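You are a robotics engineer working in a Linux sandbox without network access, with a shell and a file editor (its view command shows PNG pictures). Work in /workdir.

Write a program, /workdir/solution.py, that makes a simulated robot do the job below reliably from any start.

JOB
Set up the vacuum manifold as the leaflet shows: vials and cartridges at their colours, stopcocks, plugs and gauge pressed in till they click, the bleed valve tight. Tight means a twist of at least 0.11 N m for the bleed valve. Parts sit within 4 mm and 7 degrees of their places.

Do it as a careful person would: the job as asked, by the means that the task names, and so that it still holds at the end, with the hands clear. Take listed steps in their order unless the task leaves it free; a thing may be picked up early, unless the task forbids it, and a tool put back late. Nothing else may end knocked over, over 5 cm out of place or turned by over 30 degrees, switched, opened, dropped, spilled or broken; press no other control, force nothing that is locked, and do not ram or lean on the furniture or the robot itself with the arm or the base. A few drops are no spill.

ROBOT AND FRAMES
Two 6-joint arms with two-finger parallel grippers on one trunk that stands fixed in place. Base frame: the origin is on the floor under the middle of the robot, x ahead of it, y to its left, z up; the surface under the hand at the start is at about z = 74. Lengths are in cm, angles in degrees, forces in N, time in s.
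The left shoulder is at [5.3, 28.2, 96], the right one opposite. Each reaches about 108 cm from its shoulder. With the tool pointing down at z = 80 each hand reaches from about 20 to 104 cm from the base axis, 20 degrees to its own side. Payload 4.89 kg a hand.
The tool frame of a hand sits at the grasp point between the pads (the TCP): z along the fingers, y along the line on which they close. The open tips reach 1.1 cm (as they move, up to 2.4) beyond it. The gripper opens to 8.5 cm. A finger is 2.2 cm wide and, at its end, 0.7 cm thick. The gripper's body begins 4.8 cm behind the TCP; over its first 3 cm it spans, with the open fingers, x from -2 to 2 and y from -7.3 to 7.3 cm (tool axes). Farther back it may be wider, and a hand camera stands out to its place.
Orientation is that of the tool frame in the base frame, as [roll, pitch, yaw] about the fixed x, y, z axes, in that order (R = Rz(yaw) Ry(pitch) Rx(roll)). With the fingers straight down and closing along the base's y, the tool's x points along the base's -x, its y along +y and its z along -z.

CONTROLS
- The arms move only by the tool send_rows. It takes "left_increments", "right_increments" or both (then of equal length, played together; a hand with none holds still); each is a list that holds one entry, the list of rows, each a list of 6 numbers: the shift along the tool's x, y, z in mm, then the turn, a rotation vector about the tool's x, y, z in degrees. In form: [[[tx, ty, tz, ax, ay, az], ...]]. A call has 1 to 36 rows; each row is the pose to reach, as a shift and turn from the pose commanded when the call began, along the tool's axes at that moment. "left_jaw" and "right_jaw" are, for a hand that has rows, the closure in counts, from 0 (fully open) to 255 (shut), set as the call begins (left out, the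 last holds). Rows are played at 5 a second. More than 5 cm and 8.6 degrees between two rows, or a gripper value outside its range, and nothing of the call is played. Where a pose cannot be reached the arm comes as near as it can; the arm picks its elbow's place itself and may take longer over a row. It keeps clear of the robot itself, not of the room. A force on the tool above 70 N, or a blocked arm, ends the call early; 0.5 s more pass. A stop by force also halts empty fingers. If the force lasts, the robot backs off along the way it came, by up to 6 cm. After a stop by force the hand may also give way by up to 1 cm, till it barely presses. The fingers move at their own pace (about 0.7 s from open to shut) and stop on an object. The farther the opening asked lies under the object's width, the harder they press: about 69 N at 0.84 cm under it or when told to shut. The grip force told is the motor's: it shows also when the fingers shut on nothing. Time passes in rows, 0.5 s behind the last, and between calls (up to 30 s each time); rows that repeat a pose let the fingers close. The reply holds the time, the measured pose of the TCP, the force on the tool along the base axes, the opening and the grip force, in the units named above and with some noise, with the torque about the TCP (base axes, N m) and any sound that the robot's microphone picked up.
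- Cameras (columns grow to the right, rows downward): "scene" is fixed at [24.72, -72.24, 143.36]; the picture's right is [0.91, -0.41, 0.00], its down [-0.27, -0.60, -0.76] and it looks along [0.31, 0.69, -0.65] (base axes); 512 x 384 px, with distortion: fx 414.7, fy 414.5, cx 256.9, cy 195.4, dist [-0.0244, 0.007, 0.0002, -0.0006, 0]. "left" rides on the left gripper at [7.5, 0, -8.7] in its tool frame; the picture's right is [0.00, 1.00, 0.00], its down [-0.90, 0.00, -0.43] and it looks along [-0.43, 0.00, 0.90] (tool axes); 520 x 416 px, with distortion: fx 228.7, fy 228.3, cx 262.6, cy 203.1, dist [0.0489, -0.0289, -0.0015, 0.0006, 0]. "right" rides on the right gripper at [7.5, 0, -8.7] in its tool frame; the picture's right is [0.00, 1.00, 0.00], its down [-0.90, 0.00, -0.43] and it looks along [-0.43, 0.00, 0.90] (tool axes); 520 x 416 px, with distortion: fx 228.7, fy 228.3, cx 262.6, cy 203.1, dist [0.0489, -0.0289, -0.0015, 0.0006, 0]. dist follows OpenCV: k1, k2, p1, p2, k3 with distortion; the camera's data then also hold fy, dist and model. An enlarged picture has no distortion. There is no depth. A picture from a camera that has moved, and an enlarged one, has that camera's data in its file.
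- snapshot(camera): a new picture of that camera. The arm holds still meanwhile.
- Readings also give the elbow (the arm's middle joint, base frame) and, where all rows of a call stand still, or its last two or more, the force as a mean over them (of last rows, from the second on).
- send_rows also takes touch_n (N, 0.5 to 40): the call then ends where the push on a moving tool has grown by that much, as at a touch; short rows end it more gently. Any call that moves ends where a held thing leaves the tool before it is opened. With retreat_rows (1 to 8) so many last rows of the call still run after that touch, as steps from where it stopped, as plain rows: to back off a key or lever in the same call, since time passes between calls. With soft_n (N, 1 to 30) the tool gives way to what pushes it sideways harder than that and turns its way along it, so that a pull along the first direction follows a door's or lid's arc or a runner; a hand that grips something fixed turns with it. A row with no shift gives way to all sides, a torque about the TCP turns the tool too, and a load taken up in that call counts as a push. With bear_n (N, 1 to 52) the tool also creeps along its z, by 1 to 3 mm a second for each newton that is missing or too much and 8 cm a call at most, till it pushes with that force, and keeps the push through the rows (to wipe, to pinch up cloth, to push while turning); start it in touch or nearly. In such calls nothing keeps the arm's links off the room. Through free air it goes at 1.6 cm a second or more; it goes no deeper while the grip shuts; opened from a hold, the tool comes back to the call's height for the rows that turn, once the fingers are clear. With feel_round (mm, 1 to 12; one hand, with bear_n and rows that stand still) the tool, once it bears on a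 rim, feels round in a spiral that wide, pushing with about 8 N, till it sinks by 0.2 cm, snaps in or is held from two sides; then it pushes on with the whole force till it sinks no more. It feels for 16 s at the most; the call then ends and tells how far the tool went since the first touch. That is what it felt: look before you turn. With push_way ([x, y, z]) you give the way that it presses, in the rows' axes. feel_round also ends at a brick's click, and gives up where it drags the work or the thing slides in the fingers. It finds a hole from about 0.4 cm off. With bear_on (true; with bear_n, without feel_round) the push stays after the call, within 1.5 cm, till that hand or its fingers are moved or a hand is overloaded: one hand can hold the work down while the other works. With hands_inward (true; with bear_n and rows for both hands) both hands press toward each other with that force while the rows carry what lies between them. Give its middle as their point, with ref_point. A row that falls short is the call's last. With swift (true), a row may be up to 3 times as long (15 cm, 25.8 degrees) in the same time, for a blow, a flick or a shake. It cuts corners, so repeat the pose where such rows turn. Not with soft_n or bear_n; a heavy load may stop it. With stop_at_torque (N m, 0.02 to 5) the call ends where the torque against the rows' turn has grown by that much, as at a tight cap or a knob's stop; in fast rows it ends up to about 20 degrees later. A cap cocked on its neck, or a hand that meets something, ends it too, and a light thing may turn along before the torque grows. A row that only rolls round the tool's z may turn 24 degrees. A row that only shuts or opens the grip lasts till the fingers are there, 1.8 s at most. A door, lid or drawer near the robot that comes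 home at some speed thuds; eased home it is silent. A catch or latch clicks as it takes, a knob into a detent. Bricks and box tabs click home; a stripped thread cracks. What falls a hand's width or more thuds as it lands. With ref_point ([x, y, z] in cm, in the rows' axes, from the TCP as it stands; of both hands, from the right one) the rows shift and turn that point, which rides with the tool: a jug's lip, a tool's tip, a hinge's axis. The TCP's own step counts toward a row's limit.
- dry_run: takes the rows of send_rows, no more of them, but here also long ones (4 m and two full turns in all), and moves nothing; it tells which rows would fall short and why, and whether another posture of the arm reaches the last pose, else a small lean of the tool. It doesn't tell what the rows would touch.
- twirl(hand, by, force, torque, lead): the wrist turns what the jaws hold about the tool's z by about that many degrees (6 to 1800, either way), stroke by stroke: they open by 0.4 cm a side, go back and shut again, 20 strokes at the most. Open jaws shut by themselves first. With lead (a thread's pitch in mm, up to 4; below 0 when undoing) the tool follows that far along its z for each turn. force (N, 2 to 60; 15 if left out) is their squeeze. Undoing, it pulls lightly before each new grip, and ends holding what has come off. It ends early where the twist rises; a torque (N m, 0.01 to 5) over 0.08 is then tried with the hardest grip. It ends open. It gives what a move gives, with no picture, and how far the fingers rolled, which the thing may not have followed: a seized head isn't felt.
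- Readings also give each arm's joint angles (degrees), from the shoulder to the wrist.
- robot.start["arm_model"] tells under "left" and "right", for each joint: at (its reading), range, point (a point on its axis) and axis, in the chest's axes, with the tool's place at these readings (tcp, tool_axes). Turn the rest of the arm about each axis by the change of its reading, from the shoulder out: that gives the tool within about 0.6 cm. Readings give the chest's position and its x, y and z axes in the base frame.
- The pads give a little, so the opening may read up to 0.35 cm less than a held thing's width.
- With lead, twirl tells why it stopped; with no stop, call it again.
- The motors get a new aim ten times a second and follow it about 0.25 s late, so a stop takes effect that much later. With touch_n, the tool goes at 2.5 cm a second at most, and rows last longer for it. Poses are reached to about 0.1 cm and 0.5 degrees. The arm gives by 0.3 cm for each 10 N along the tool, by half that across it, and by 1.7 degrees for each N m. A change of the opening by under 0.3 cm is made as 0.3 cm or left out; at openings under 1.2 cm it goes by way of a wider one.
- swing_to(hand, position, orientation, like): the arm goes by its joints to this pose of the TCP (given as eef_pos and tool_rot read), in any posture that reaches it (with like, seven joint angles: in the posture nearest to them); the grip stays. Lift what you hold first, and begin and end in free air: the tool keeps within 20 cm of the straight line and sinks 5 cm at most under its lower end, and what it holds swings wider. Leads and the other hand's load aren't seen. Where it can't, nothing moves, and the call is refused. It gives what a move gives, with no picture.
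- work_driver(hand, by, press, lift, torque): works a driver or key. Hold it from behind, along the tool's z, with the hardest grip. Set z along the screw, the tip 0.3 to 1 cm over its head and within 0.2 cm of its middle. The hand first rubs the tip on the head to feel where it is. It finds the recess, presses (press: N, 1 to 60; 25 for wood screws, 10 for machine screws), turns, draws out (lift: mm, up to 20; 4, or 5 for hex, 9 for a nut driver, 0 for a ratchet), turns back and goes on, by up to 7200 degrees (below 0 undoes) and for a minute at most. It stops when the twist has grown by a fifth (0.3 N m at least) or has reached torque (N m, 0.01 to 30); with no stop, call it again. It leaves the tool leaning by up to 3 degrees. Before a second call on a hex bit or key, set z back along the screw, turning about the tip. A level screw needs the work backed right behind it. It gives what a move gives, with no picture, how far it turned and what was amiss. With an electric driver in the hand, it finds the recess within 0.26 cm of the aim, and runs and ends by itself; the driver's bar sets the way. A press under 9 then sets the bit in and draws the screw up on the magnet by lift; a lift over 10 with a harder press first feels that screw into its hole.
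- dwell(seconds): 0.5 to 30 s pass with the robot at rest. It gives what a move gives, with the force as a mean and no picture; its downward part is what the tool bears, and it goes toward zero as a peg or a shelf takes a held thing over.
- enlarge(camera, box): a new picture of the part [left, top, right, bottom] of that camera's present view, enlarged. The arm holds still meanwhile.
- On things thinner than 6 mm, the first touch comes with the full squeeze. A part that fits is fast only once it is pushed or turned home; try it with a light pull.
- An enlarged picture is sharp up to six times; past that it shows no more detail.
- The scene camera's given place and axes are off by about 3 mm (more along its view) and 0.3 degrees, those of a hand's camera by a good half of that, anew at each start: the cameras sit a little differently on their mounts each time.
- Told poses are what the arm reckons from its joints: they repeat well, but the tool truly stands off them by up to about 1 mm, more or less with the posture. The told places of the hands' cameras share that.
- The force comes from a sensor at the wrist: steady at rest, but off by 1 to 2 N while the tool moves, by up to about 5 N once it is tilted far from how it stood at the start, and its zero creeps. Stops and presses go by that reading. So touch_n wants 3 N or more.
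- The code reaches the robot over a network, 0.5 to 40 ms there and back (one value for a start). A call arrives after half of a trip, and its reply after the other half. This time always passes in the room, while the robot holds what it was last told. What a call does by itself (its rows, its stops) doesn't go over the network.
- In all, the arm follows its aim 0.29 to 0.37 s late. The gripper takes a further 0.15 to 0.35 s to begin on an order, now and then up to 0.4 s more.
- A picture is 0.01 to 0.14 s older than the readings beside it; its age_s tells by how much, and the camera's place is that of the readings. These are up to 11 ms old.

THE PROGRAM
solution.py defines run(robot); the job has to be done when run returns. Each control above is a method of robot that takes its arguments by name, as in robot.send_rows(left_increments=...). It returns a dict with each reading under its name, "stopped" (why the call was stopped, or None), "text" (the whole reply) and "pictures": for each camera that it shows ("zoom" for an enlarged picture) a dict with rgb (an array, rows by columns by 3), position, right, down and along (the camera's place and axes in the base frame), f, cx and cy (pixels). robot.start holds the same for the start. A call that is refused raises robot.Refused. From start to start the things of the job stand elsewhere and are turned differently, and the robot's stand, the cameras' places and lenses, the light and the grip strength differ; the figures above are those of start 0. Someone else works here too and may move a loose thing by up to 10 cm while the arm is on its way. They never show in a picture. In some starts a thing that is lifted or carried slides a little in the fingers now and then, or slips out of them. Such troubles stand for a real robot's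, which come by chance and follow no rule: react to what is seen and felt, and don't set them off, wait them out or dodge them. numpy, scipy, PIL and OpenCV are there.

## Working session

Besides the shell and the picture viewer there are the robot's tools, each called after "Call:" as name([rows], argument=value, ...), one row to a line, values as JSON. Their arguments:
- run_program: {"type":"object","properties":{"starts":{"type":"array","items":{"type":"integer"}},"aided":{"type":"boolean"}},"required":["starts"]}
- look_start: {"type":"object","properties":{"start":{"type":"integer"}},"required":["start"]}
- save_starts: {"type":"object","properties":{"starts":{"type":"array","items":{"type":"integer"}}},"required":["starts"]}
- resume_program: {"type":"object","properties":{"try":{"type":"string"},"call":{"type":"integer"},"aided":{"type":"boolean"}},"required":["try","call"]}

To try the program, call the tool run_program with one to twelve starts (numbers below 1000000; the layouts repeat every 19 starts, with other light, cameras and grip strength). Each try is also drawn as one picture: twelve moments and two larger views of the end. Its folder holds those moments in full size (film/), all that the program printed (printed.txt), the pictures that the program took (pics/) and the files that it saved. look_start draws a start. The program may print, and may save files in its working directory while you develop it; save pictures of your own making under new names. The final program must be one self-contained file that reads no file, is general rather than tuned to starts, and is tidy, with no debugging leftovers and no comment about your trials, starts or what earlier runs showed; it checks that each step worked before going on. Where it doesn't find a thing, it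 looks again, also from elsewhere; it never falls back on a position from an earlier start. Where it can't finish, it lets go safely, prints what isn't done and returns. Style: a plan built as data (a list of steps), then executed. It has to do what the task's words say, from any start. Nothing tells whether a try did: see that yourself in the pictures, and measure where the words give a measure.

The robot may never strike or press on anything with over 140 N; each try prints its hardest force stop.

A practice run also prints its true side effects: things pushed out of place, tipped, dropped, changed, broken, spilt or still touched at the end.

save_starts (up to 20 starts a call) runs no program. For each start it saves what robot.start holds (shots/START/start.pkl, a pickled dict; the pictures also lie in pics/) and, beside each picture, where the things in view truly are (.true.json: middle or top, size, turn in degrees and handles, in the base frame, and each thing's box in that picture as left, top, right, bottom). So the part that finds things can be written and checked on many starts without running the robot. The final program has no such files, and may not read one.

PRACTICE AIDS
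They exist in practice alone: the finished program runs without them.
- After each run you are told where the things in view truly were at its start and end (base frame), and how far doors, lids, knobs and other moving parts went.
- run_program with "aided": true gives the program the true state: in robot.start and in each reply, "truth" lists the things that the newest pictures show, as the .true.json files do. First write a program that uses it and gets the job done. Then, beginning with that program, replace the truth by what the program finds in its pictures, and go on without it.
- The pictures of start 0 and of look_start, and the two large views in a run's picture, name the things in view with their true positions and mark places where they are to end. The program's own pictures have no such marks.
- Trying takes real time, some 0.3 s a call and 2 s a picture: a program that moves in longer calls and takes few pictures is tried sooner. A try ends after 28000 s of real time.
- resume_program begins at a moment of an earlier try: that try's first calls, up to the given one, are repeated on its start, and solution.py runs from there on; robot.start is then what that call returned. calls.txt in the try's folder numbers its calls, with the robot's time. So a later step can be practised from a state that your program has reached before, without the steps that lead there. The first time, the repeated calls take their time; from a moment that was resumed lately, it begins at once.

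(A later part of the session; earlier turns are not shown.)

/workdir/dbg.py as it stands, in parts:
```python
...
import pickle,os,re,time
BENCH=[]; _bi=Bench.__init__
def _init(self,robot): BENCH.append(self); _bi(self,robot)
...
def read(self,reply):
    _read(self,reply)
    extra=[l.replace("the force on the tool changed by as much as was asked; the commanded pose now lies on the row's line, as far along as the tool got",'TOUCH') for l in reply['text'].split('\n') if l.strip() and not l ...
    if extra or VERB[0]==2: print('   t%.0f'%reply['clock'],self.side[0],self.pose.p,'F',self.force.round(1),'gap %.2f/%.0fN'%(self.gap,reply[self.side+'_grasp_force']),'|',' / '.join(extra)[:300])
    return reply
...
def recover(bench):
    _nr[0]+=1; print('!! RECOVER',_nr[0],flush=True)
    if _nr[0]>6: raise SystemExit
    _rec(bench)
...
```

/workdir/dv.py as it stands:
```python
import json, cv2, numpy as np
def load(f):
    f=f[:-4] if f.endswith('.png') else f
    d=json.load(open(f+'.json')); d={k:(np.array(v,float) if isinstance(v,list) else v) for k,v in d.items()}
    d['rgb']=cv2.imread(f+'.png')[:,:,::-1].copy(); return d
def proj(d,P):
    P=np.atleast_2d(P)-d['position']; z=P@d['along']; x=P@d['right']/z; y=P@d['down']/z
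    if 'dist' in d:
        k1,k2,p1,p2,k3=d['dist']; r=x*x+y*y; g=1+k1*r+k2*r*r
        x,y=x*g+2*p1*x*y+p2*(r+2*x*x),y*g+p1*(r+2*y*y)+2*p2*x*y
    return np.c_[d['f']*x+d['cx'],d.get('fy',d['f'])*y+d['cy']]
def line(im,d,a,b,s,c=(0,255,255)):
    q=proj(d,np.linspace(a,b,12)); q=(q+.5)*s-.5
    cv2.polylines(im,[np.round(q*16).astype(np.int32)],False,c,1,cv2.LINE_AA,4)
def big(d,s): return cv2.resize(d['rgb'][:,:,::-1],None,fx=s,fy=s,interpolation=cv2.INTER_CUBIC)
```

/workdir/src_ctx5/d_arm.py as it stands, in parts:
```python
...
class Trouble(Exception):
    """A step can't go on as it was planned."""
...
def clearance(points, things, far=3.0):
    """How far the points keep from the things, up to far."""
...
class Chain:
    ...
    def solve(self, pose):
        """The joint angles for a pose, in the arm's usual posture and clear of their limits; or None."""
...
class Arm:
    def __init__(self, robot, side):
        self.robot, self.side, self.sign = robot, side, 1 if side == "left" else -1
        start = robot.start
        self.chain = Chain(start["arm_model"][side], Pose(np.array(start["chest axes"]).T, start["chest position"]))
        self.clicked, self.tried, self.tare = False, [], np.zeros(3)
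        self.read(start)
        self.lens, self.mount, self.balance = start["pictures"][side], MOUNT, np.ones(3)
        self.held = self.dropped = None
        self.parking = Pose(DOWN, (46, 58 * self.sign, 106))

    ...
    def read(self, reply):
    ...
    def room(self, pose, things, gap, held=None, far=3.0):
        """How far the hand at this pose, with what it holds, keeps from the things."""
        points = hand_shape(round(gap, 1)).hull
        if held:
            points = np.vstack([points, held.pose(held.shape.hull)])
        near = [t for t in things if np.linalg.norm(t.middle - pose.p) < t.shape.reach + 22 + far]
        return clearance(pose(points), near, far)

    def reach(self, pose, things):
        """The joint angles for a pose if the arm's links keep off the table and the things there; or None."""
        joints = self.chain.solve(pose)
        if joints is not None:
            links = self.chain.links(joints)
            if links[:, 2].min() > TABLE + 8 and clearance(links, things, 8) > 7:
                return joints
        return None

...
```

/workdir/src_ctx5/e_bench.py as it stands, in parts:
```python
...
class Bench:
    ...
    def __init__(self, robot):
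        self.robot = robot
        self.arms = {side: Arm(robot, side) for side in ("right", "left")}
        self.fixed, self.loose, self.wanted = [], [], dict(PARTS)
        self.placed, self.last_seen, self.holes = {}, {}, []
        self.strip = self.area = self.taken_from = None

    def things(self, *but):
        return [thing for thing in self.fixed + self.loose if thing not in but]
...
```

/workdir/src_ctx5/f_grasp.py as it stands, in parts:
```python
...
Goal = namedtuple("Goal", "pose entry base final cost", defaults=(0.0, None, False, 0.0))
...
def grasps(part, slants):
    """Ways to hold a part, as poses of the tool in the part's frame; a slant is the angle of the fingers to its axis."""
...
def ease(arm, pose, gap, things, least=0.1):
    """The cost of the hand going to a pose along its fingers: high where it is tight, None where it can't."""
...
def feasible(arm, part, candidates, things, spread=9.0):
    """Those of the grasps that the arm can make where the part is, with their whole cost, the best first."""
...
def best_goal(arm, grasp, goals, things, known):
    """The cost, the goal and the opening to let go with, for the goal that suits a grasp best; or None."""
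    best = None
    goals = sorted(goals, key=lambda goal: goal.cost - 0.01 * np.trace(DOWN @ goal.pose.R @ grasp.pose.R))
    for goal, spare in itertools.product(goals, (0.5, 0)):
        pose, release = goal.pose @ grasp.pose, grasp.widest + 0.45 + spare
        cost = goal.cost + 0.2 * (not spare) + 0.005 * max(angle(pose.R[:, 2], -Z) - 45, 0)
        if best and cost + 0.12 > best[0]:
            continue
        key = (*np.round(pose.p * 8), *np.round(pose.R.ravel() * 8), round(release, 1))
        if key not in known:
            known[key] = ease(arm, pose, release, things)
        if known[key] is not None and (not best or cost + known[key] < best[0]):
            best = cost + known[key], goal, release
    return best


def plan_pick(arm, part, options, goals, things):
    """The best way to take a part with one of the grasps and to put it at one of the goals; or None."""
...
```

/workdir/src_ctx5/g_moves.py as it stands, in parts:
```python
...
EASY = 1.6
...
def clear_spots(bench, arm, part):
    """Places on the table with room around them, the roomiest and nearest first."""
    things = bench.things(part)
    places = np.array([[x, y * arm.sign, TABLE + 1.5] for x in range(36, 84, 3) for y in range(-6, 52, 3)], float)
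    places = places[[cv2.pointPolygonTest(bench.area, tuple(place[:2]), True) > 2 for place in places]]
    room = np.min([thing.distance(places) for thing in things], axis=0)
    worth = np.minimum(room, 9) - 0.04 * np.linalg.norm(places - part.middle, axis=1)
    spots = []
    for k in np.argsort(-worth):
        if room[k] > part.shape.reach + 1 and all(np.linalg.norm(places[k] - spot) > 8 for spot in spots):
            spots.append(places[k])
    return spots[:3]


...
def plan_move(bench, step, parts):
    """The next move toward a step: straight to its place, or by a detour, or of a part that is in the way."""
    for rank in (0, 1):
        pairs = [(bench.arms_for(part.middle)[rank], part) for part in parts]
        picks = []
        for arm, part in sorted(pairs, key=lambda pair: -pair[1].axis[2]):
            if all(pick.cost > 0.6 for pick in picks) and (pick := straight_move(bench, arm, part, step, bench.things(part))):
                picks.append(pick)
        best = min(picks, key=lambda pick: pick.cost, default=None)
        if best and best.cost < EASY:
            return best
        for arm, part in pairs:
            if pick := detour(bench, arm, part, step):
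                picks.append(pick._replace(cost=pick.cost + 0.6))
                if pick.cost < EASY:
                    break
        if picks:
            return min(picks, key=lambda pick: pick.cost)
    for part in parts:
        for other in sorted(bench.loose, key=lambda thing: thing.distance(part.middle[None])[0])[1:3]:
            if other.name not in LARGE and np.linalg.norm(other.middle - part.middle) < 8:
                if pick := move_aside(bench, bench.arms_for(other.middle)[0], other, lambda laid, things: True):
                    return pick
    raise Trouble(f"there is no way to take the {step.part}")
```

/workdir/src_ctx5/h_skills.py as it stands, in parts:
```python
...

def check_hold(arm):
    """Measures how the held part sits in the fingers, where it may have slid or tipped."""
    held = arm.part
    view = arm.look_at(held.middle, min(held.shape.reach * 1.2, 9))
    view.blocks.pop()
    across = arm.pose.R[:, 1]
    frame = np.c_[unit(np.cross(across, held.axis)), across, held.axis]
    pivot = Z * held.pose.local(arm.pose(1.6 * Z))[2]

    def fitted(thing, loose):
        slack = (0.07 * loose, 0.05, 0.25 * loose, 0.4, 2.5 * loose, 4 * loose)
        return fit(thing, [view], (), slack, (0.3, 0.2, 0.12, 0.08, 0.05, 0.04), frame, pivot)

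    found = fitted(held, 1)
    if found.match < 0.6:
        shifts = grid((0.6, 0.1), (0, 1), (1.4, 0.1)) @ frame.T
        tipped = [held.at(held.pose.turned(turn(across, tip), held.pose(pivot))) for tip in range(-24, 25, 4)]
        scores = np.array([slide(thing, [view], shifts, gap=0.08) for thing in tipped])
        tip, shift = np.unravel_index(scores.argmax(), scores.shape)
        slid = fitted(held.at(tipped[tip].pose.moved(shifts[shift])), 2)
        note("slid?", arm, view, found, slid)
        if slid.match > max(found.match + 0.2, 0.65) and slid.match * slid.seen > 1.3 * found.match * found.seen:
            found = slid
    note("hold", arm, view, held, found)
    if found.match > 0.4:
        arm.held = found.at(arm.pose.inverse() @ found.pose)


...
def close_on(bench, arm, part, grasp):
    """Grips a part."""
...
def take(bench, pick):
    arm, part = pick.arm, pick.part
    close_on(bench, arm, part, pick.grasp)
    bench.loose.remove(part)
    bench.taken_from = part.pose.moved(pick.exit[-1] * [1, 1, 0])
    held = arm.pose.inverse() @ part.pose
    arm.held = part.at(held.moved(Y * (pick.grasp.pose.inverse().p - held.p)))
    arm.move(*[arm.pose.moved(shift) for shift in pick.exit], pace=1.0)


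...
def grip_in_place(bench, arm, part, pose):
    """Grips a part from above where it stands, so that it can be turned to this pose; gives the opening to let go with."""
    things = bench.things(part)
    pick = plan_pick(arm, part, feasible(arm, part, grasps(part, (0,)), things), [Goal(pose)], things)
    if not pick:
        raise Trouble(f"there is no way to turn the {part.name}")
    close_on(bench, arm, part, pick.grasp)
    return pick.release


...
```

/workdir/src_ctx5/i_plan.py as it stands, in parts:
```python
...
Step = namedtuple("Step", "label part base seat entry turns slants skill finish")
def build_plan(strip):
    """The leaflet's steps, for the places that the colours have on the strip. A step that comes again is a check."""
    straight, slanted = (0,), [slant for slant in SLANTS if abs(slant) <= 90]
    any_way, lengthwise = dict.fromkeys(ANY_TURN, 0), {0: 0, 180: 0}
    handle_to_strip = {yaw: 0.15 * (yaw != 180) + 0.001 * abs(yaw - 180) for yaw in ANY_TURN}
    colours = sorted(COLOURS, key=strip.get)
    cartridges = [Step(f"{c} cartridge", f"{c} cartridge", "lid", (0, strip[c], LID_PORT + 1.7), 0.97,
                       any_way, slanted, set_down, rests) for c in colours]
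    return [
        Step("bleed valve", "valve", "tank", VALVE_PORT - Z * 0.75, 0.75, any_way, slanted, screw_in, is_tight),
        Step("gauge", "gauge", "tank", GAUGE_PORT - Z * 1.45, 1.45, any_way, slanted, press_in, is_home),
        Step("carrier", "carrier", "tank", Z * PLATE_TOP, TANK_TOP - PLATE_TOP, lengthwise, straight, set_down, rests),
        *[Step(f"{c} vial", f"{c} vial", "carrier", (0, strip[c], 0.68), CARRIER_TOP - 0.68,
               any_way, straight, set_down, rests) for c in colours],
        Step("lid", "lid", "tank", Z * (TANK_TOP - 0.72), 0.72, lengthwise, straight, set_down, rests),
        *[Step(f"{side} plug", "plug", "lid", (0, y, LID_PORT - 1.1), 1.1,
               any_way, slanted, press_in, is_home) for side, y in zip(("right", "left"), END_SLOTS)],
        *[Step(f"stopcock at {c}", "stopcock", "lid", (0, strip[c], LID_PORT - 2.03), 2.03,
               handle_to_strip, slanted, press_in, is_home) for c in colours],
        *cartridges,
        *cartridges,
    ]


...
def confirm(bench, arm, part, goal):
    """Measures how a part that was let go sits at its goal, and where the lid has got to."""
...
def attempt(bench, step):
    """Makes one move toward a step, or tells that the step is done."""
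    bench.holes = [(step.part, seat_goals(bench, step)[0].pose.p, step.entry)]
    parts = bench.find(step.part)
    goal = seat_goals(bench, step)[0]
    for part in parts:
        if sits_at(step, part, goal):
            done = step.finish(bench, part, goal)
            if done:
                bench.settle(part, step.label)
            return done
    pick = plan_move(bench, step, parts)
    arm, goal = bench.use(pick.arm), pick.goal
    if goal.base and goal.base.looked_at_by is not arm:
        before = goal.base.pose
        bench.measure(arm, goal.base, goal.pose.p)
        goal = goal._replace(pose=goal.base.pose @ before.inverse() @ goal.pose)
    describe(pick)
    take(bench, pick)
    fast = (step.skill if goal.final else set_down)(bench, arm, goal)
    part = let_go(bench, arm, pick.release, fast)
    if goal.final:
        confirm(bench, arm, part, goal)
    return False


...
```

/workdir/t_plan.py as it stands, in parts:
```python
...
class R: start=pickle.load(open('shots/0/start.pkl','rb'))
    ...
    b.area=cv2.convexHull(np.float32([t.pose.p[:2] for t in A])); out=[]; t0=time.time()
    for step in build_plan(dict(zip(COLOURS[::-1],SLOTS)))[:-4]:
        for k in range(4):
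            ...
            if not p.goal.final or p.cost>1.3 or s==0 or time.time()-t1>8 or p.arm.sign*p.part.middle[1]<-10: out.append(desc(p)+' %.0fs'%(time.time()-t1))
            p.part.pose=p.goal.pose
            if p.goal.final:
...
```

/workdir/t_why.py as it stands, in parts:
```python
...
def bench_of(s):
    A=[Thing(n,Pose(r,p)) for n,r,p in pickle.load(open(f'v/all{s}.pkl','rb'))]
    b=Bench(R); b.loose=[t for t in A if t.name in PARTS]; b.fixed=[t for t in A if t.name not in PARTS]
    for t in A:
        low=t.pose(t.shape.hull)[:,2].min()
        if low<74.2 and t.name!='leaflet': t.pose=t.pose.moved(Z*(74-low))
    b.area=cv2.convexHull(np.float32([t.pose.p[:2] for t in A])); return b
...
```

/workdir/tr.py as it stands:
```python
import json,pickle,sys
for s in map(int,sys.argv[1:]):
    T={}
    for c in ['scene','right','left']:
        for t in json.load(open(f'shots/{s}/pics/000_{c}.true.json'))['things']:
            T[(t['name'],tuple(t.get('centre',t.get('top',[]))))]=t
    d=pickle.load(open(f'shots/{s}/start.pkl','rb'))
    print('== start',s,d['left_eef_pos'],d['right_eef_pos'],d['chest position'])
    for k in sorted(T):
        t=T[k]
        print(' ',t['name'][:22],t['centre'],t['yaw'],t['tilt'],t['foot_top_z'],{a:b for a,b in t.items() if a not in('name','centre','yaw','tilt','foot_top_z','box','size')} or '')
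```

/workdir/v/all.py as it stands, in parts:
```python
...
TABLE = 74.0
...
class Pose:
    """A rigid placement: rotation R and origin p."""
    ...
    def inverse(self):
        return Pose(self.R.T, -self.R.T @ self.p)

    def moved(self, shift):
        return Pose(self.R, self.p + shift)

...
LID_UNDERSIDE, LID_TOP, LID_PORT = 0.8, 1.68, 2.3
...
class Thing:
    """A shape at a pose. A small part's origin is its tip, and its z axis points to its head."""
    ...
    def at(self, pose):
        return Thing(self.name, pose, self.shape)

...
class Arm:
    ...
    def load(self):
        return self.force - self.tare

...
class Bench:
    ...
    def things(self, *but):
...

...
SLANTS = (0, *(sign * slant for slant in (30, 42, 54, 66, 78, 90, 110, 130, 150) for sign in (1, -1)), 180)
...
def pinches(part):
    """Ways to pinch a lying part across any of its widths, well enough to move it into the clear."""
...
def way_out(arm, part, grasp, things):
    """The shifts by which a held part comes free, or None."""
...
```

```bash
cd /workdir && python3 - <<'E'
import re
def sub(f,a,b):
    s=open(f).read(); assert s.count(a)==1,(f,a,s.count(a)); open(f,'w').write(s.replace(a,b))
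sub('src/d_arm.py','''        """The joint angles for a pose if the arm's links keep off the table and the things there; or None."""
        joints = self.chain.solve(pose)
        if joints is not None:
            links = self.chain.links(joints)
            if links[:, 2].min() > TABLE + 8 and clearance(links, things, 8) > 7:
                return joints
''','''        """The joint angles for a pose if the arm keeps off itself, the trunk, the table and the things there; or None."""
        joints = self.chain.solve(pose)
        if joints is not None and 25 < joints[4] < 140:
            links = self.chain.links(joints)
            off_trunk = (links[:, 0] + np.maximum(links[:, 2] - 92, 0)).min() > 23
            if off_trunk and links[:, 2].min() > TABLE + 8 and clearance(links, things, 8) > 7:
                return joints
''')
sub('src/g_moves.py','for x in range(36, 84, 3)','for x in range(42, 84, 3)')
sub('src/f_grasp.py','''            known[key] = ease(arm, pose, release, things)
''','''            neighbours = [thing for thing in things if thing.shape.reach < 5]
            free = arm.room(pose.moved(-0.25 * Z), neighbours, grasp.width, far=0.2) > 0.1
            known[key] = ease(arm, pose, release, things) if free else None
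''')
sub('src/h_skills.py','''    pick = plan_pick(arm, part, feasible(arm, part, grasps(part, (0,)), things), [Goal(pose)], things)
    if not pick:
        raise Trouble(f"there is no way to turn the {part.name}")
    close_on(bench, arm, part, pick.grasp)
    return pick.release
''','''    options = [(grasp.cost + end[0], grasp, end[2]) for grasp in feasible(arm, part, grasps(part, (0,)), things)
               if (end := best_goal(arm, grasp, [Goal(pose)], things, {}))]
    if not options:
        raise Trouble(f"there is no way to turn the {part.name}")
    _, grasp, opening = min(options, key=lambda option: option[0])
    close_on(bench, arm, part, grasp)
    return opening
''')
sub('src/h_skills.py','''    check_hold(arm)
    pose, part = goal.pose, arm.part
''','''    if goal.final and abs(arm.gap - arm.held_gap) > 0.25:
        raise Trouble(f"the {arm.held.name} has turned in the fingers")
    check_hold(arm)
    pose, part = goal.pose, arm.part
''')
sub('src/h_skills.py','''    arm.held = part.at(held.moved(Y * (pick.grasp.pose.inverse().p - held.p)))
''','''    arm.held, arm.held_gap = part.at(held.moved(Y * (pick.grasp.pose.inverse().p - held.p))), arm.gap
''')
sub('src/d_arm.py','self.held = self.dropped = None','self.held = self.held_gap = self.dropped = None')
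sub('src/g_moves.py','if best and best.cost < EASY:','if best and best.cost < EASY + 0.4 * bench.detours:')
sub('src/g_moves.py','pick._replace(cost=pick.cost + 0.6)','pick._replace(cost=pick.cost + 0.6 + 0.4 * bench.detours)')
sub('src/e_bench.py','''        self.strip = self.area = self.taken_from = None
''','''        self.strip = self.area = self.taken_from = None
        self.detours = 0
''')
sub('src/i_plan.py','''    if goal.final:
        confirm(bench, arm, part, goal)
    return False
''','''    bench.detours = 0 if goal.final else bench.detours + 1
    if goal.final:
        confirm(bench, arm, part, goal)
    return False
''')
sub('src/i_plan.py','''        *[Step(f"stopcock at {c}", "stopcock", "lid", (0, strip[c], LID_PORT - 2.03), 2.03,
               handle_to_strip, slanted, press_in, is_home) for c in colours],
        *cartridges,
        *cartridges,
''','''        *stopcocks * 2,
        *cartridges * 2,
''')
sub('src/i_plan.py','''    cartridges = [Step(''','''    stopcocks = [Step(f"stopcock at {c}", "stopcock", "lid", (0, strip[c], LID_PORT - 2.03), 2.03,
                      handle_to_strip, slanted, press_in, is_home) for c in colours]
    cartridges = [Step(''')
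# dev layer: log to file
sub('dbg.py','BENCH=[];','''_print=print
def print(*a,**k):
    k.pop('flush',None)
    with open('log.txt','a') as f: _print(*a,file=f,**k)
    if isinstance(a[0],str) and a[0].startswith(('Not done','The manifold')): _print(*a,'recoveries',_nr[0],flush=True)
BENCH=[];''')
sub('dbg.py',"if l.strip() and not l.startswith(_STD)]","if l.strip() and not l.startswith(_STD+('stops so far',))]")
sub('dbg.py',"if _nr[0]>6: raise SystemExit","if _nr[0]>12: raise SystemExit")
E
./mk.sh; (OMP_NUM_THREADS=1 python3 t_plan.py 2 6 17 > v/p1.txt 2>&1 & OMP_NUM_THREADS=1 python3 t_plan.py 4 13 18 > v/p2.txt 2>&1; wait); cat v/p1.txt v/p2.txt
```

```text
built
2 41s r gauge(155) REST(90) c2.1 sl150 5>60 ex1 3s | r plug(91) c1.2 sl54 37>54 ex1 9s | r plug(89) REST(90) c1.4 sl89 0>1 ex1 5s | !!!there is no way to take the stopcock. |  | stopcock missing. |  | stopcock missing. |  | stopcock missing. |  | stopcock missing. | 
6 44s r gauge(180) REST(90) c1.4 sl150 30>61 ex1 1s | r plug(89) REST(90) c2.4 sl89 0>1 ex1 7s | r stopcock(90) REST(90) c1.6 sl90 0>0 ex1 2s | stopcock missing. |  | stopcock missing. |  | stopcock missing. |  | stopcock missing. | 
17 216s r plug(93) c1.6 sl78 15>78 ex1 5s | r stopcock(90) c2.0 sl42 48>42 ex1 146s | r stopcock(91) c2.2 sl54 37>54 ex1 39s | stopcock missing. |  | stopcock missing. |  | stopcock missing. |  | stopcock missing. | 
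4 43s r gauge(153) REST(90) c1.4 sl130 24>42 ex1 1s | r plug(91) REST(90) c1.4 sl91 0>1 ex1 5s | r stopcock(90) REST(90) c2.0 sl90 25>25 ex1 3s | r stopcock(87) REST(90) c1.4 sl87 0>3 ex1 5s | r stopcock(90) c1.4 sl42 48>42 ex1 2s | stopcock missing. |  | stopcock missing. |  | stopcock missing. |  | stopcock missing. | 
13 139s r plug(92) c1.3 sl90 2>90 ex1 7s | r plug(102) REST(90) c1.3 sl78 24>12 ex1 9s | r stopcock(90) REST(90) c0.9 sl66 24>24 ex1 5s | r stopcock(102) REST(90) c1.7 sl89 15>8 ex2 4s | r stopcock(90) REST(90) c0.9 sl66 24>24 ex1 45s | r stopcock(90) c2.2 sl42 48>42 ex1 43s | stopcock missing. |  | stopcock missing. |  | stopcock missing. |  | stopcock missing. | 
18 58s r plug(93) REST(90) c1.4 sl93 25>10 ex1 7s | r plug(90) c1.4 sl54 36>54 ex1 7s | r stopcock(92) c0.9 sl54 38>54 ex1 8s | r stopcock(90) c1.4 sl54 36>54 ex1 4s | r stopcock(94) REST(90) c1.9 sl110 16>20 ex2 7s | stopcock missing. |  | stopcock missing. |  | stopcock missing. |  | stopcock missing. |  | l green cartridge(88) REST(90) c1.3 sl63 25>27 ex1 1s
```

```bash
cd /workdir && sed -i 's/    for step in build_plan(dict(zip(COLOURS\[::-1\],SLOTS)))\[:-4\]:/    for step in {s_.label:s_ for s_ in build_plan(dict(zip(COLOURS[::-1],SLOTS)))}.values():/; s/            p.part.pose=p.goal.pose$/            p.part.pose=p.goal.pose; b.detours=0 if p.goal.final else b.detours+1/' t_plan.py && cat t_why.py && python3 tr.py 2 | grep -i stopc; python3 - <<'E'
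from dev import *
import pickle
for n,r,p in pickle.load(open('v/all2.pkl','rb')):
    t=Thing(n,Pose(r,p))
    if t.kind in('stopcock','gauge','rack','plug','valve'): print(n,t.middle,t.axis,t.pose.R[:,0])
E
```

```text
from dev import *
import pickle
class R: start=pickle.load(open('shots/0/start.pkl','rb'))
def bench_of(s):
    A=[Thing(n,Pose(r,p)) for n,r,p in pickle.load(open(f'v/all{s}.pkl','rb'))]
    b=Bench(R); b.loose=[t for t in A if t.name in PARTS]; b.fixed=[t for t in A if t.name not in PARTS]
    for t in A:
        low=t.pose(t.shape.hull)[:,2].min()
        if low<74.2 and t.name!='leaflet': t.pose=t.pose.moved(Z*(74-low))
    b.area=cv2.convexHull(np.float32([t.pose.p[:2] for t in A])); return b
def draw(b,c,half=7,k=16):
    im=np.full((2*half*k,2*half*k,3),255,np.uint8)
    for t in sorted(b.things(),key=lambda t:-t.shape.reach):
        P=t.pose(t.shape.skin(.15 if t.shape.reach<5 else .4)); P=P[np.argsort(P[:,2])]
        for p in P:
            u,v=int((c[1]-p[1]+half)*k),int((c[0]-p[0]+half)*k)
            h=min(1,(p[2]-74)/3.2)
            col=(int(200-150*h),)*3 if t.shape.reach>5 else (0,int(200-150*h),255) if t.kind=='stopcock' else (255,int(200-150*h),0)
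            cv2.circle(im,(u,v),2 if t.shape.reach<5 else 4,col,-1)
    return im
if __name__=='__main__':
  ims=[]
  for s in map(int,sys.argv[1:]):
    b=bench_of(s); tank=b.fixed[0]
    b.loose=[t for t in b.loose if t.kind in('plug','stopcock','cartridge','gauge','valve')]
    for part in b.loose:
        if abs(part.axis[2])>.97: continue
        arm=b.arms_for(part.middle)[0]; things=[t for t in b.things(part) if t.kind not in('gauge','valve') or part.kind in('gauge','valve')]
        o=feasible(arm,part,grasps(part,SLANTS),things); t0=time.time(); o=o if len(o)>5 else o+feasible(arm,part,pinches(part),things,0); print(s,part.kind,len(o),'%.1f %.0fs w%.1f'%(o[0].cost,time.time()-t0,o[0].width) if o else '',end=' | ') if time.time()-t0>.1 else 0; ok=[g for g in o if way_out(arm,part,g,things)] if len(o)<12 else o
        if not ok:
            im=draw(b,part.middle); cv2.putText(im,f'{s} {part.kind} {len(o)} t{angle(part.axis,Z):.0f}',(2,14),0,.5,(0,0,0),1); cv2.rectangle(im,(0,0),(223,223),(0,0,0)); ims.append(im)
  sheet(ims,6)
  luer stopcock [60.9, -10.3, 74.6] 11.0 90 [73.7, 75.5] 
  luer stopcock [64.2, -25.8, 77.2] -89.0 0 [74.9, 79.6] 
  luer stopcock [64.4, -34.6, 77.2] -89.0 0 [74.9, 79.6] 
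  luer stopcock [67.3, -28.8, 75.2] 10.0 106 [73.5, 76.8] 
stopcock rack [ 64.72 -28.28  75.55] [0. 0. 1.] [ 1.    0.01 -0.  ]
gauge rack [ 80.7  -25.67  75.18] [-0. -0.  1.] [ 0.99 -0.17  0.  ]
plug rack [ 56.41 -22.08  75.12] [-0. -0.  1.] [ 1. -0.  0.]
vial rack [65.07 33.27 75.65] [0. 0. 1.] [ 1.   -0.07 -0.  ]
cartridge rack [83.98 27.91 74.8 ] [-0. -0.  1.] [1.  0.1 0. ]
stopcock [ 64.45 -34.75  77.33] [0. 0. 1.] [-1.   -0.03  0.  ]
stopcock [ 64.36 -25.95  77.29] [-0. -0.  1.] [-1.   -0.04 -0.  ]
stopcock [ 61.1  -10.41  74.63] [ 0.19 -0.98 -0.03] [ 0.93  0.19 -0.32]
plug [53.67 -9.96 74.77] [ 0.48  0.87 -0.02] [-0.01 -0.02 -1.  ]
plug [ 64.05 -15.63  74.7 ] [ 1.   -0.    0.01] [ 0.01 -0.   -1.  ]
valve [ 83.34 -15.13  75.54] [-0. -0.  1.] [ 1. -0.  0.]
gauge [ 70.56 -30.79  76.72] [-0.42  0.03 -0.91] [ 0.88 -0.24 -0.41]
stopcock [ 67.55 -28.34  74.59] [-0.03 -1.    0.07] [ 0.96 -0.05 -0.27]
```

```bash
cd /workdir && cat > t_w2.py <<'E'
from t_why import *
b=bench_of(2)
part=[t for t in b.loose if t.kind=='stopcock'][-1]
b.loose=[part]; arm=b.arms['right']; things=b.things(part)
print(part.middle, clearance(part.pose(part.shape.hull),things,1))
o=feasible(arm,part,grasps(part,SLANTS),things); print(len(o))
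P=list(pinches(part)); print(len(P))
o=feasible(arm,part,P,things,0.0); print(len(o),[ (round(g.cost,2),round(g.width,2),way_out(arm,part,g,things) is not None) for g in o])
o=feasible(arm,part,P,things); print(len(o),[ (round(g.cost,2),round(g.width,2),way_out(arm,part,g,things) is not None) for g in o[:20]])
E
python3 t_w2.py; ls sv/2 | head -40; python3 - <<'E'
import cv2
im=cv2.imread('/workdir/shots/2/pics/000_right.png'); print(im.shape)
E
```

```text
[ 67.55 -28.34  74.58] -0.19745787768814008
0
560
0 []
0 []
000_left.json
000_left.png
000_right.json
000_right.png
000_scene.json
000_scene.png
002_zoom.json
002_zoom.png
003_zoom.json
003_zoom.png
004_zoom.json
004_zoom.png
006_zoom.json
006_zoom.png
009_zoom.json
009_zoom.png
011_zoom.json
011_zoom.png
013_zoom.json
013_zoom.png
016_zoom.json
016_zoom.png
018_zoom.json
018_zoom.png
020_zoom.json
020_zoom.png
023_zoom.json
023_zoom.png
025_zoom.json
025_zoom.png
028_zoom.json
028_zoom.png
030_zoom.json
030_zoom.png
034_zoom.json
034_zoom.png
035_zoom.json
035_zoom.png
036_zoom.json
036_zoom.png
(416, 520, 3)
```

Call:
run_program(starts=[2,4,6,13], aided=true)

```text
start 2: the program ran to its end; ended at 1936 s after 1003 calls; force stops 1, the hardest at 70 N; side effects: none; picture: runs/016_start2/film.png
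truly, at the start (base frame, cm): vial carrier middle [55.1, 35.8, 78.3], turned -93.0 degrees; manifold lid middle [56.7, 8.5, 76.2], turned -83.0 degrees; red-banded vial middle [64.9, 30.9, 78.2], turned -94.0 degrees; red-banded cartridge middle [74.8, 37.9, 77.7], turned 81.0 degrees; yellow-banded vial middle [65.5, 39.6, 78.2], turned -94.0 degrees; yellow-banded cartridge middle [84.6, 21.5, 78.5], turned -84.0 degrees; green-banded vial middle [64.6, 26.5, 78.2], turned -94.0 degrees; green-banded cartridge middle [74.6, 49.7, 77.7], turned 44.0 degrees; blue-banded vial middle [65.2, 35.3, 78.2], turned -94.0 degrees; blue-banded cartridge middle [74.7, 33.2, 77.7], turned 16.0 degrees; luer stopcock middle [60.9, -10.3, 74.6], turned 11.0 degrees; luer stopcock middle [64.2, -25.8, 77.2], turned -89.0 degrees; luer stopcock middle [67.3, -28.8, 75.2], turned 10.0 degrees; luer stopcock middle [64.4, -34.6, 77.2], turned -89.0 degrees; blanking plug middle [53.5, -9.8, 74.7], turned -118.0 degrees; blanking plug middle [63.9, -15.5, 74.7], turned -180.0 degrees
truly, at the end (base frame, cm): vial carrier middle [70.2, 7.4, 79.3], turned -90.0 degrees; manifold lid middle [69.1, 7.0, 86.1], turned -97.0 degrees; red-banded vial middle [70.1, 13.7, 79.2], turned -49.0 degrees; red-banded cartridge middle [74.8, 37.9, 77.7], turned 81.0 degrees; yellow-banded vial middle [70.1, 10.5, 79.2], turned -153.0 degrees; yellow-banded cartridge middle [84.6, 21.5, 78.5], turned -84.0 degrees; green-banded vial middle [70.2, 4.2, 79.2], turned -78.0 degrees; green-banded cartridge middle [74.6, 49.7, 77.7], turned 44.0 degrees; blue-banded vial middle [70.2, 0.9, 79.2], turned -124.0 degrees; blue-banded cartridge middle [74.7, 33.2, 77.7], turned 16.0 degrees; luer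 stopcock middle [90.1, 10.9, 74.9], turned 6.0 degrees; luer stopcock middle [68.5, 3.9, 86.6], turned -98.0 degrees; luer stopcock middle [57.0, -10.0, 74.6], turned -40.0 degrees; luer stopcock middle [68.1, 0.7, 86.8], turned -98.0 degrees; blanking plug middle [68.0, -2.5, 86.9], turned -173.0 degrees; blanking plug middle [70.4, 16.5, 86.4], turned 149.0 degrees
Not done: stopcock at yellow, stopcock at red, blue cartridge, green cartridge, yellow cartridge, red cartridge recoveries 6

start 4: the program ran to its end; ended at 1802 s after 925 calls; force stops 0; side effects: none; picture: runs/016_start4/film.png
truly, at the start (base frame, cm): vial carrier middle [48.1, 23.2, 78.3], turned -87.0 degrees; manifold lid middle [52.4, -12.9, 76.2], turned 89.0 degrees; red-banded vial middle [58.6, 17.4, 78.2], turned -85.0 degrees; red-banded cartridge middle [88.3, 21.0, 77.7], turned 111.0 degrees; yellow-banded vial middle [57.8, 26.2, 78.2], turned -85.0 degrees; yellow-banded cartridge middle [81.6, 13.2, 77.7], turned 34.0 degrees; green-banded vial middle [59.0, 13.0, 78.2], turned -85.0 degrees; green-banded cartridge middle [80.7, 28.0, 77.7], turned 107.0 degrees; blue-banded vial middle [58.2, 21.8, 78.2], turned -85.0 degrees; blue-banded cartridge middle [79.8, 18.4, 77.7], turned 137.0 degrees; luer stopcock middle [57.3, -34.1, 74.6], turned 177.0 degrees; luer stopcock middle [64.6, -46.2, 74.6], turned 179.0 degrees; luer stopcock middle [66.6, -52.5, 74.6], turned -58.0 degrees; luer stopcock middle [68.8, -57.1, 74.6], turned -93.0 degrees; blanking plug middle [48.8, -28.9, 74.7], turned 171.0 degrees; blanking plug middle [46.2, -36.8, 74.7], turned 56.0 degrees
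truly, at the end (base frame, cm): vial carrier middle [65.2, -7.5, 79.3], turned -90.0 degrees; manifold lid middle [65.3, -7.5, 85.4], turned 90.0 degrees; red-banded vial middle [65.1, -1.1, 79.2], turned -24.0 degrees; red-banded cartridge middle [65.3, -1.1, 91.0], turned 36.0 degrees; yellow-banded vial middle [65.1, -4.4, 79.2], turned -129.0 degrees; yellow-banded cartridge middle [65.3, -4.3, 90.9], turned 49.0 degrees; green-banded vial middle [65.2, -10.8, 79.2], turned -115.0 degrees; green-banded cartridge middle [65.3, -10.7, 90.9], turned 46.0 degrees; blue-banded vial middle [65.2, -13.9, 79.2], turned -55.0 degrees; blue-banded cartridge middle [65.3, -13.9, 91.0], turned 163.0 degrees; luer stopcock middle [65.0, -4.3, 85.9], turned -90.0 degrees; luer stopcock middle [65.0, -1.1, 85.9], turned -89.0 degrees; luer stopcock middle [65.0, -10.7, 85.9], turned -90.0 degrees; luer stopcock middle [65.0, -13.9, 85.9], turned -91.0 degrees; blanking plug middle [65.3, 2.1, 86.0], turned 137.0 degrees; blanking plug middle [65.4, -17.1, 86.0], turned -44.0 degrees
The manifold is set up. recoveries 0

start 6: the program ran to its end; ended at 624 s after 150 calls; force stops 0; side effects: none; picture: runs/016_start6/film.png
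truly, at the start (base frame, cm): vial carrier middle [44.6, 24.4, 78.3], turned -90.0 degrees; manifold lid middle [47.2, -7.8, 76.2], turned -89.0 degrees; red-banded vial middle [54.2, 18.2, 78.2], turned -86.0 degrees; red-banded cartridge middle [81.0, 10.6, 77.7], turned 135.0 degrees; yellow-banded vial middle [53.6, 27.0, 78.2], turned -86.0 degrees; yellow-banded cartridge middle [69.2, -0.1, 77.7], turned -88.0 degrees; green-banded vial middle [54.5, 13.8, 78.2], turned -86.0 degrees; green-banded cartridge middle [73.5, 28.3, 77.7], turned -91.0 degrees; blue-banded vial middle [53.9, 22.6, 78.2], turned -86.0 degrees; blue-banded cartridge middle [74.0, 18.7, 77.7], turned -97.0 degrees; luer stopcock middle [44.3, -25.7, 74.6], turned 174.0 degrees; luer stopcock middle [53.5, -38.9, 74.6], turned -29.0 degrees; luer stopcock middle [57.1, -41.1, 77.2], turned -92.0 degrees; luer stopcock middle [56.9, -45.5, 77.2], turned -92.0 degrees; blanking plug middle [51.0, -29.1, 74.7], turned 60.0 degrees; blanking plug middle [50.0, -40.2, 74.7], turned -27.0 degrees
truly, at the end (base frame, cm): vial carrier middle [44.6, 24.4, 78.3], turned -90.0 degrees; manifold lid middle [47.2, -7.8, 76.2], turned -89.0 degrees; red-banded vial middle [54.2, 18.2, 78.2], turned -86.0 degrees; red-banded cartridge middle [81.0, 10.6, 77.7], turned 135.0 degrees; yellow-banded vial middle [53.6, 27.0, 78.2], turned -86.0 degrees; yellow-banded cartridge middle [69.2, -0.1, 77.7], turned -88.0 degrees; green-banded vial middle [54.5, 13.8, 78.2], turned -86.0 degrees; green-banded cartridge middle [73.5, 28.3, 77.7], turned -91.0 degrees; blue-banded vial middle [53.9, 22.6, 78.2], turned -86.0 degrees; blue-banded cartridge middle [74.0, 18.7, 77.7], turned -97.0 degrees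; luer stopcock middle [44.3, -25.7, 74.6], turned 174.0 degrees; luer stopcock middle [53.5, -38.9, 74.6], turned -29.0 degrees; luer stopcock middle [57.1, -41.1, 77.2], turned -92.0 degrees; luer stopcock middle [56.9, -45.5, 77.2], turned -92.0 degrees; blanking plug middle [51.0, -29.1, 74.7], turned 60.0 degrees; blanking plug middle [50.0, -40.2, 74.7], turned -27.0 degrees
Not done: gauge, carrier, blue vial, green vial, yellow vial, red vial, lid, right plug, left plug, stopcock at blue, stopcock at green, stopcock at yellow, stopcock at red, blue cartridge, green cartridge, yellow cartridge, red cartridge recoveries 6

start 13: the program ran to its end; ended at 1832 s after 922 calls; force stops 0; side effects: none; picture: runs/016_start13/film.png
truly, at the start (base frame, cm): vial carrier middle [45.6, 36.8, 78.3], turned -90.0 degrees; manifold lid middle [47.9, 7.8, 76.2], turned 84.0 degrees; red-banded vial middle [57.0, 37.7, 78.2], turned -85.0 degrees; red-banded cartridge middle [79.2, 37.1, 77.7], turned 109.0 degrees; yellow-banded vial middle [56.2, 46.5, 78.2], turned -85.0 degrees; yellow-banded cartridge middle [74.9, 10.8, 77.7], turned 162.0 degrees; green-banded vial middle [57.4, 33.3, 78.2], turned -85.0 degrees; green-banded cartridge middle [84.6, 36.9, 77.7], turned 176.0 degrees; blue-banded vial middle [56.6, 42.1, 78.2], turned -85.0 degrees; blue-banded cartridge middle [65.9, 35.2, 78.5], turned -90.0 degrees; luer stopcock middle [63.2, -17.6, 74.6], turned -87.0 degrees; luer stopcock middle [54.1, -23.0, 75.1], turned -138.0 degrees; luer stopcock middle [56.5, -28.2, 77.2], turned -90.0 degrees; luer stopcock middle [46.1, -34.9, 74.6], turned -91.0 degrees; blanking plug middle [50.4, -10.0, 74.7], turned -87.0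 degrees; blanking plug middle [44.7, -30.4, 74.7], turned -144.0 degrees
truly, at the end (base frame, cm): vial carrier middle [60.3, 7.4, 79.3], turned -90.0 degrees; manifold lid middle [60.3, 7.4, 85.4], turned 90.0 degrees; red-banded vial middle [60.2, 13.9, 79.2], turned -55.0 degrees; red-banded cartridge middle [60.4, 13.9, 90.9], turned 34.0 degrees; yellow-banded vial middle [60.2, 10.5, 79.2], turned -144.0 degrees; yellow-banded cartridge middle [60.3, 10.6, 90.9], turned 171.0 degrees; green-banded vial middle [60.2, 4.3, 79.2], turned 83.0 degrees; green-banded cartridge middle [60.3, 4.3, 90.9], turned 102.0 degrees; blue-banded vial middle [60.3, 1.0, 79.2], turned -129.0 degrees; blue-banded cartridge middle [60.3, 1.1, 90.9], turned -90.0 degrees; luer stopcock middle [60.0, 10.7, 85.9], turned -90.0 degrees; luer stopcock middle [60.0, 13.9, 85.9], turned -91.0 degrees; luer stopcock middle [60.0, 1.0, 85.9], turned -90.0 degrees; luer stopcock middle [60.0, 4.2, 85.9], turned -89.0 degrees; blanking plug middle [60.3, -2.2, 86.0], turned -46.0 degrees; blanking plug middle [60.3, 17.0, 86.0], turned -86.0 degrees
The manifold is set up. recoveries 1
```

```bash
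cd /workdir; awk '/Step: gauge/{p=1} p' runs/016_start6/log.txt | cut -c1-200 | head -40; grep -E "gauge|valve|stopcock" runs/016_start6/log.txt | head -12
```

```text
Step: gauge
  there is no way to take the gauge
!! RECOVER 1
  there is no way to take the gauge
!! RECOVER 2
  there is no way to take the gauge
!! RECOVER 3
  there is no way to take the gauge
!! RECOVER 4
  there is no way to take the gauge
!! RECOVER 5
  there is no way to take the gauge
!! RECOVER 6
Not done: gauge, carrier, blue vial, green vial, yellow vial, red vial, lid, right plug, left plug, stopcock at blue, stopcock at green, stopcock at yellow, stopcock at red, blue cartridge, green cart
   gauge rack [ 69.72 -36.47  75.09] tilt 0 m0.93
   stopcock rack [ 57.46 -39.04  75.44] tilt 0 m0.90
   stopcock [ 57.07 -41.23  77.28] tilt 0 m0.81
   stopcock [ 56.91 -45.61  77.29] tilt 0 m0.77
   valve [ 71.07 -25.47  75.53] tilt 0 m0.98
   stopcock [ 44.29 -25.73  74.63] tilt 90 m0.92
   stopcock [ 53.47 -38.96  74.62] tilt 91 m0.89
   gauge [ 80.76 -40.6   75.58] tilt 54 m0.47
Step: bleed valve
  > right valve [ 71.11 -25.45  75.54] tilt 0 -> SEAT c0.1 slant 0 handtilt 0>0 ex1
 [1] last valve m0.95 tip shift [ 0.01  0.04 -0.01] turn [ 0.  0. -0.] 
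 [2] hold valve m0.94 tip shift [-0.    0.   -0.01] turn [ 0.  -0.2  0. ] 
```

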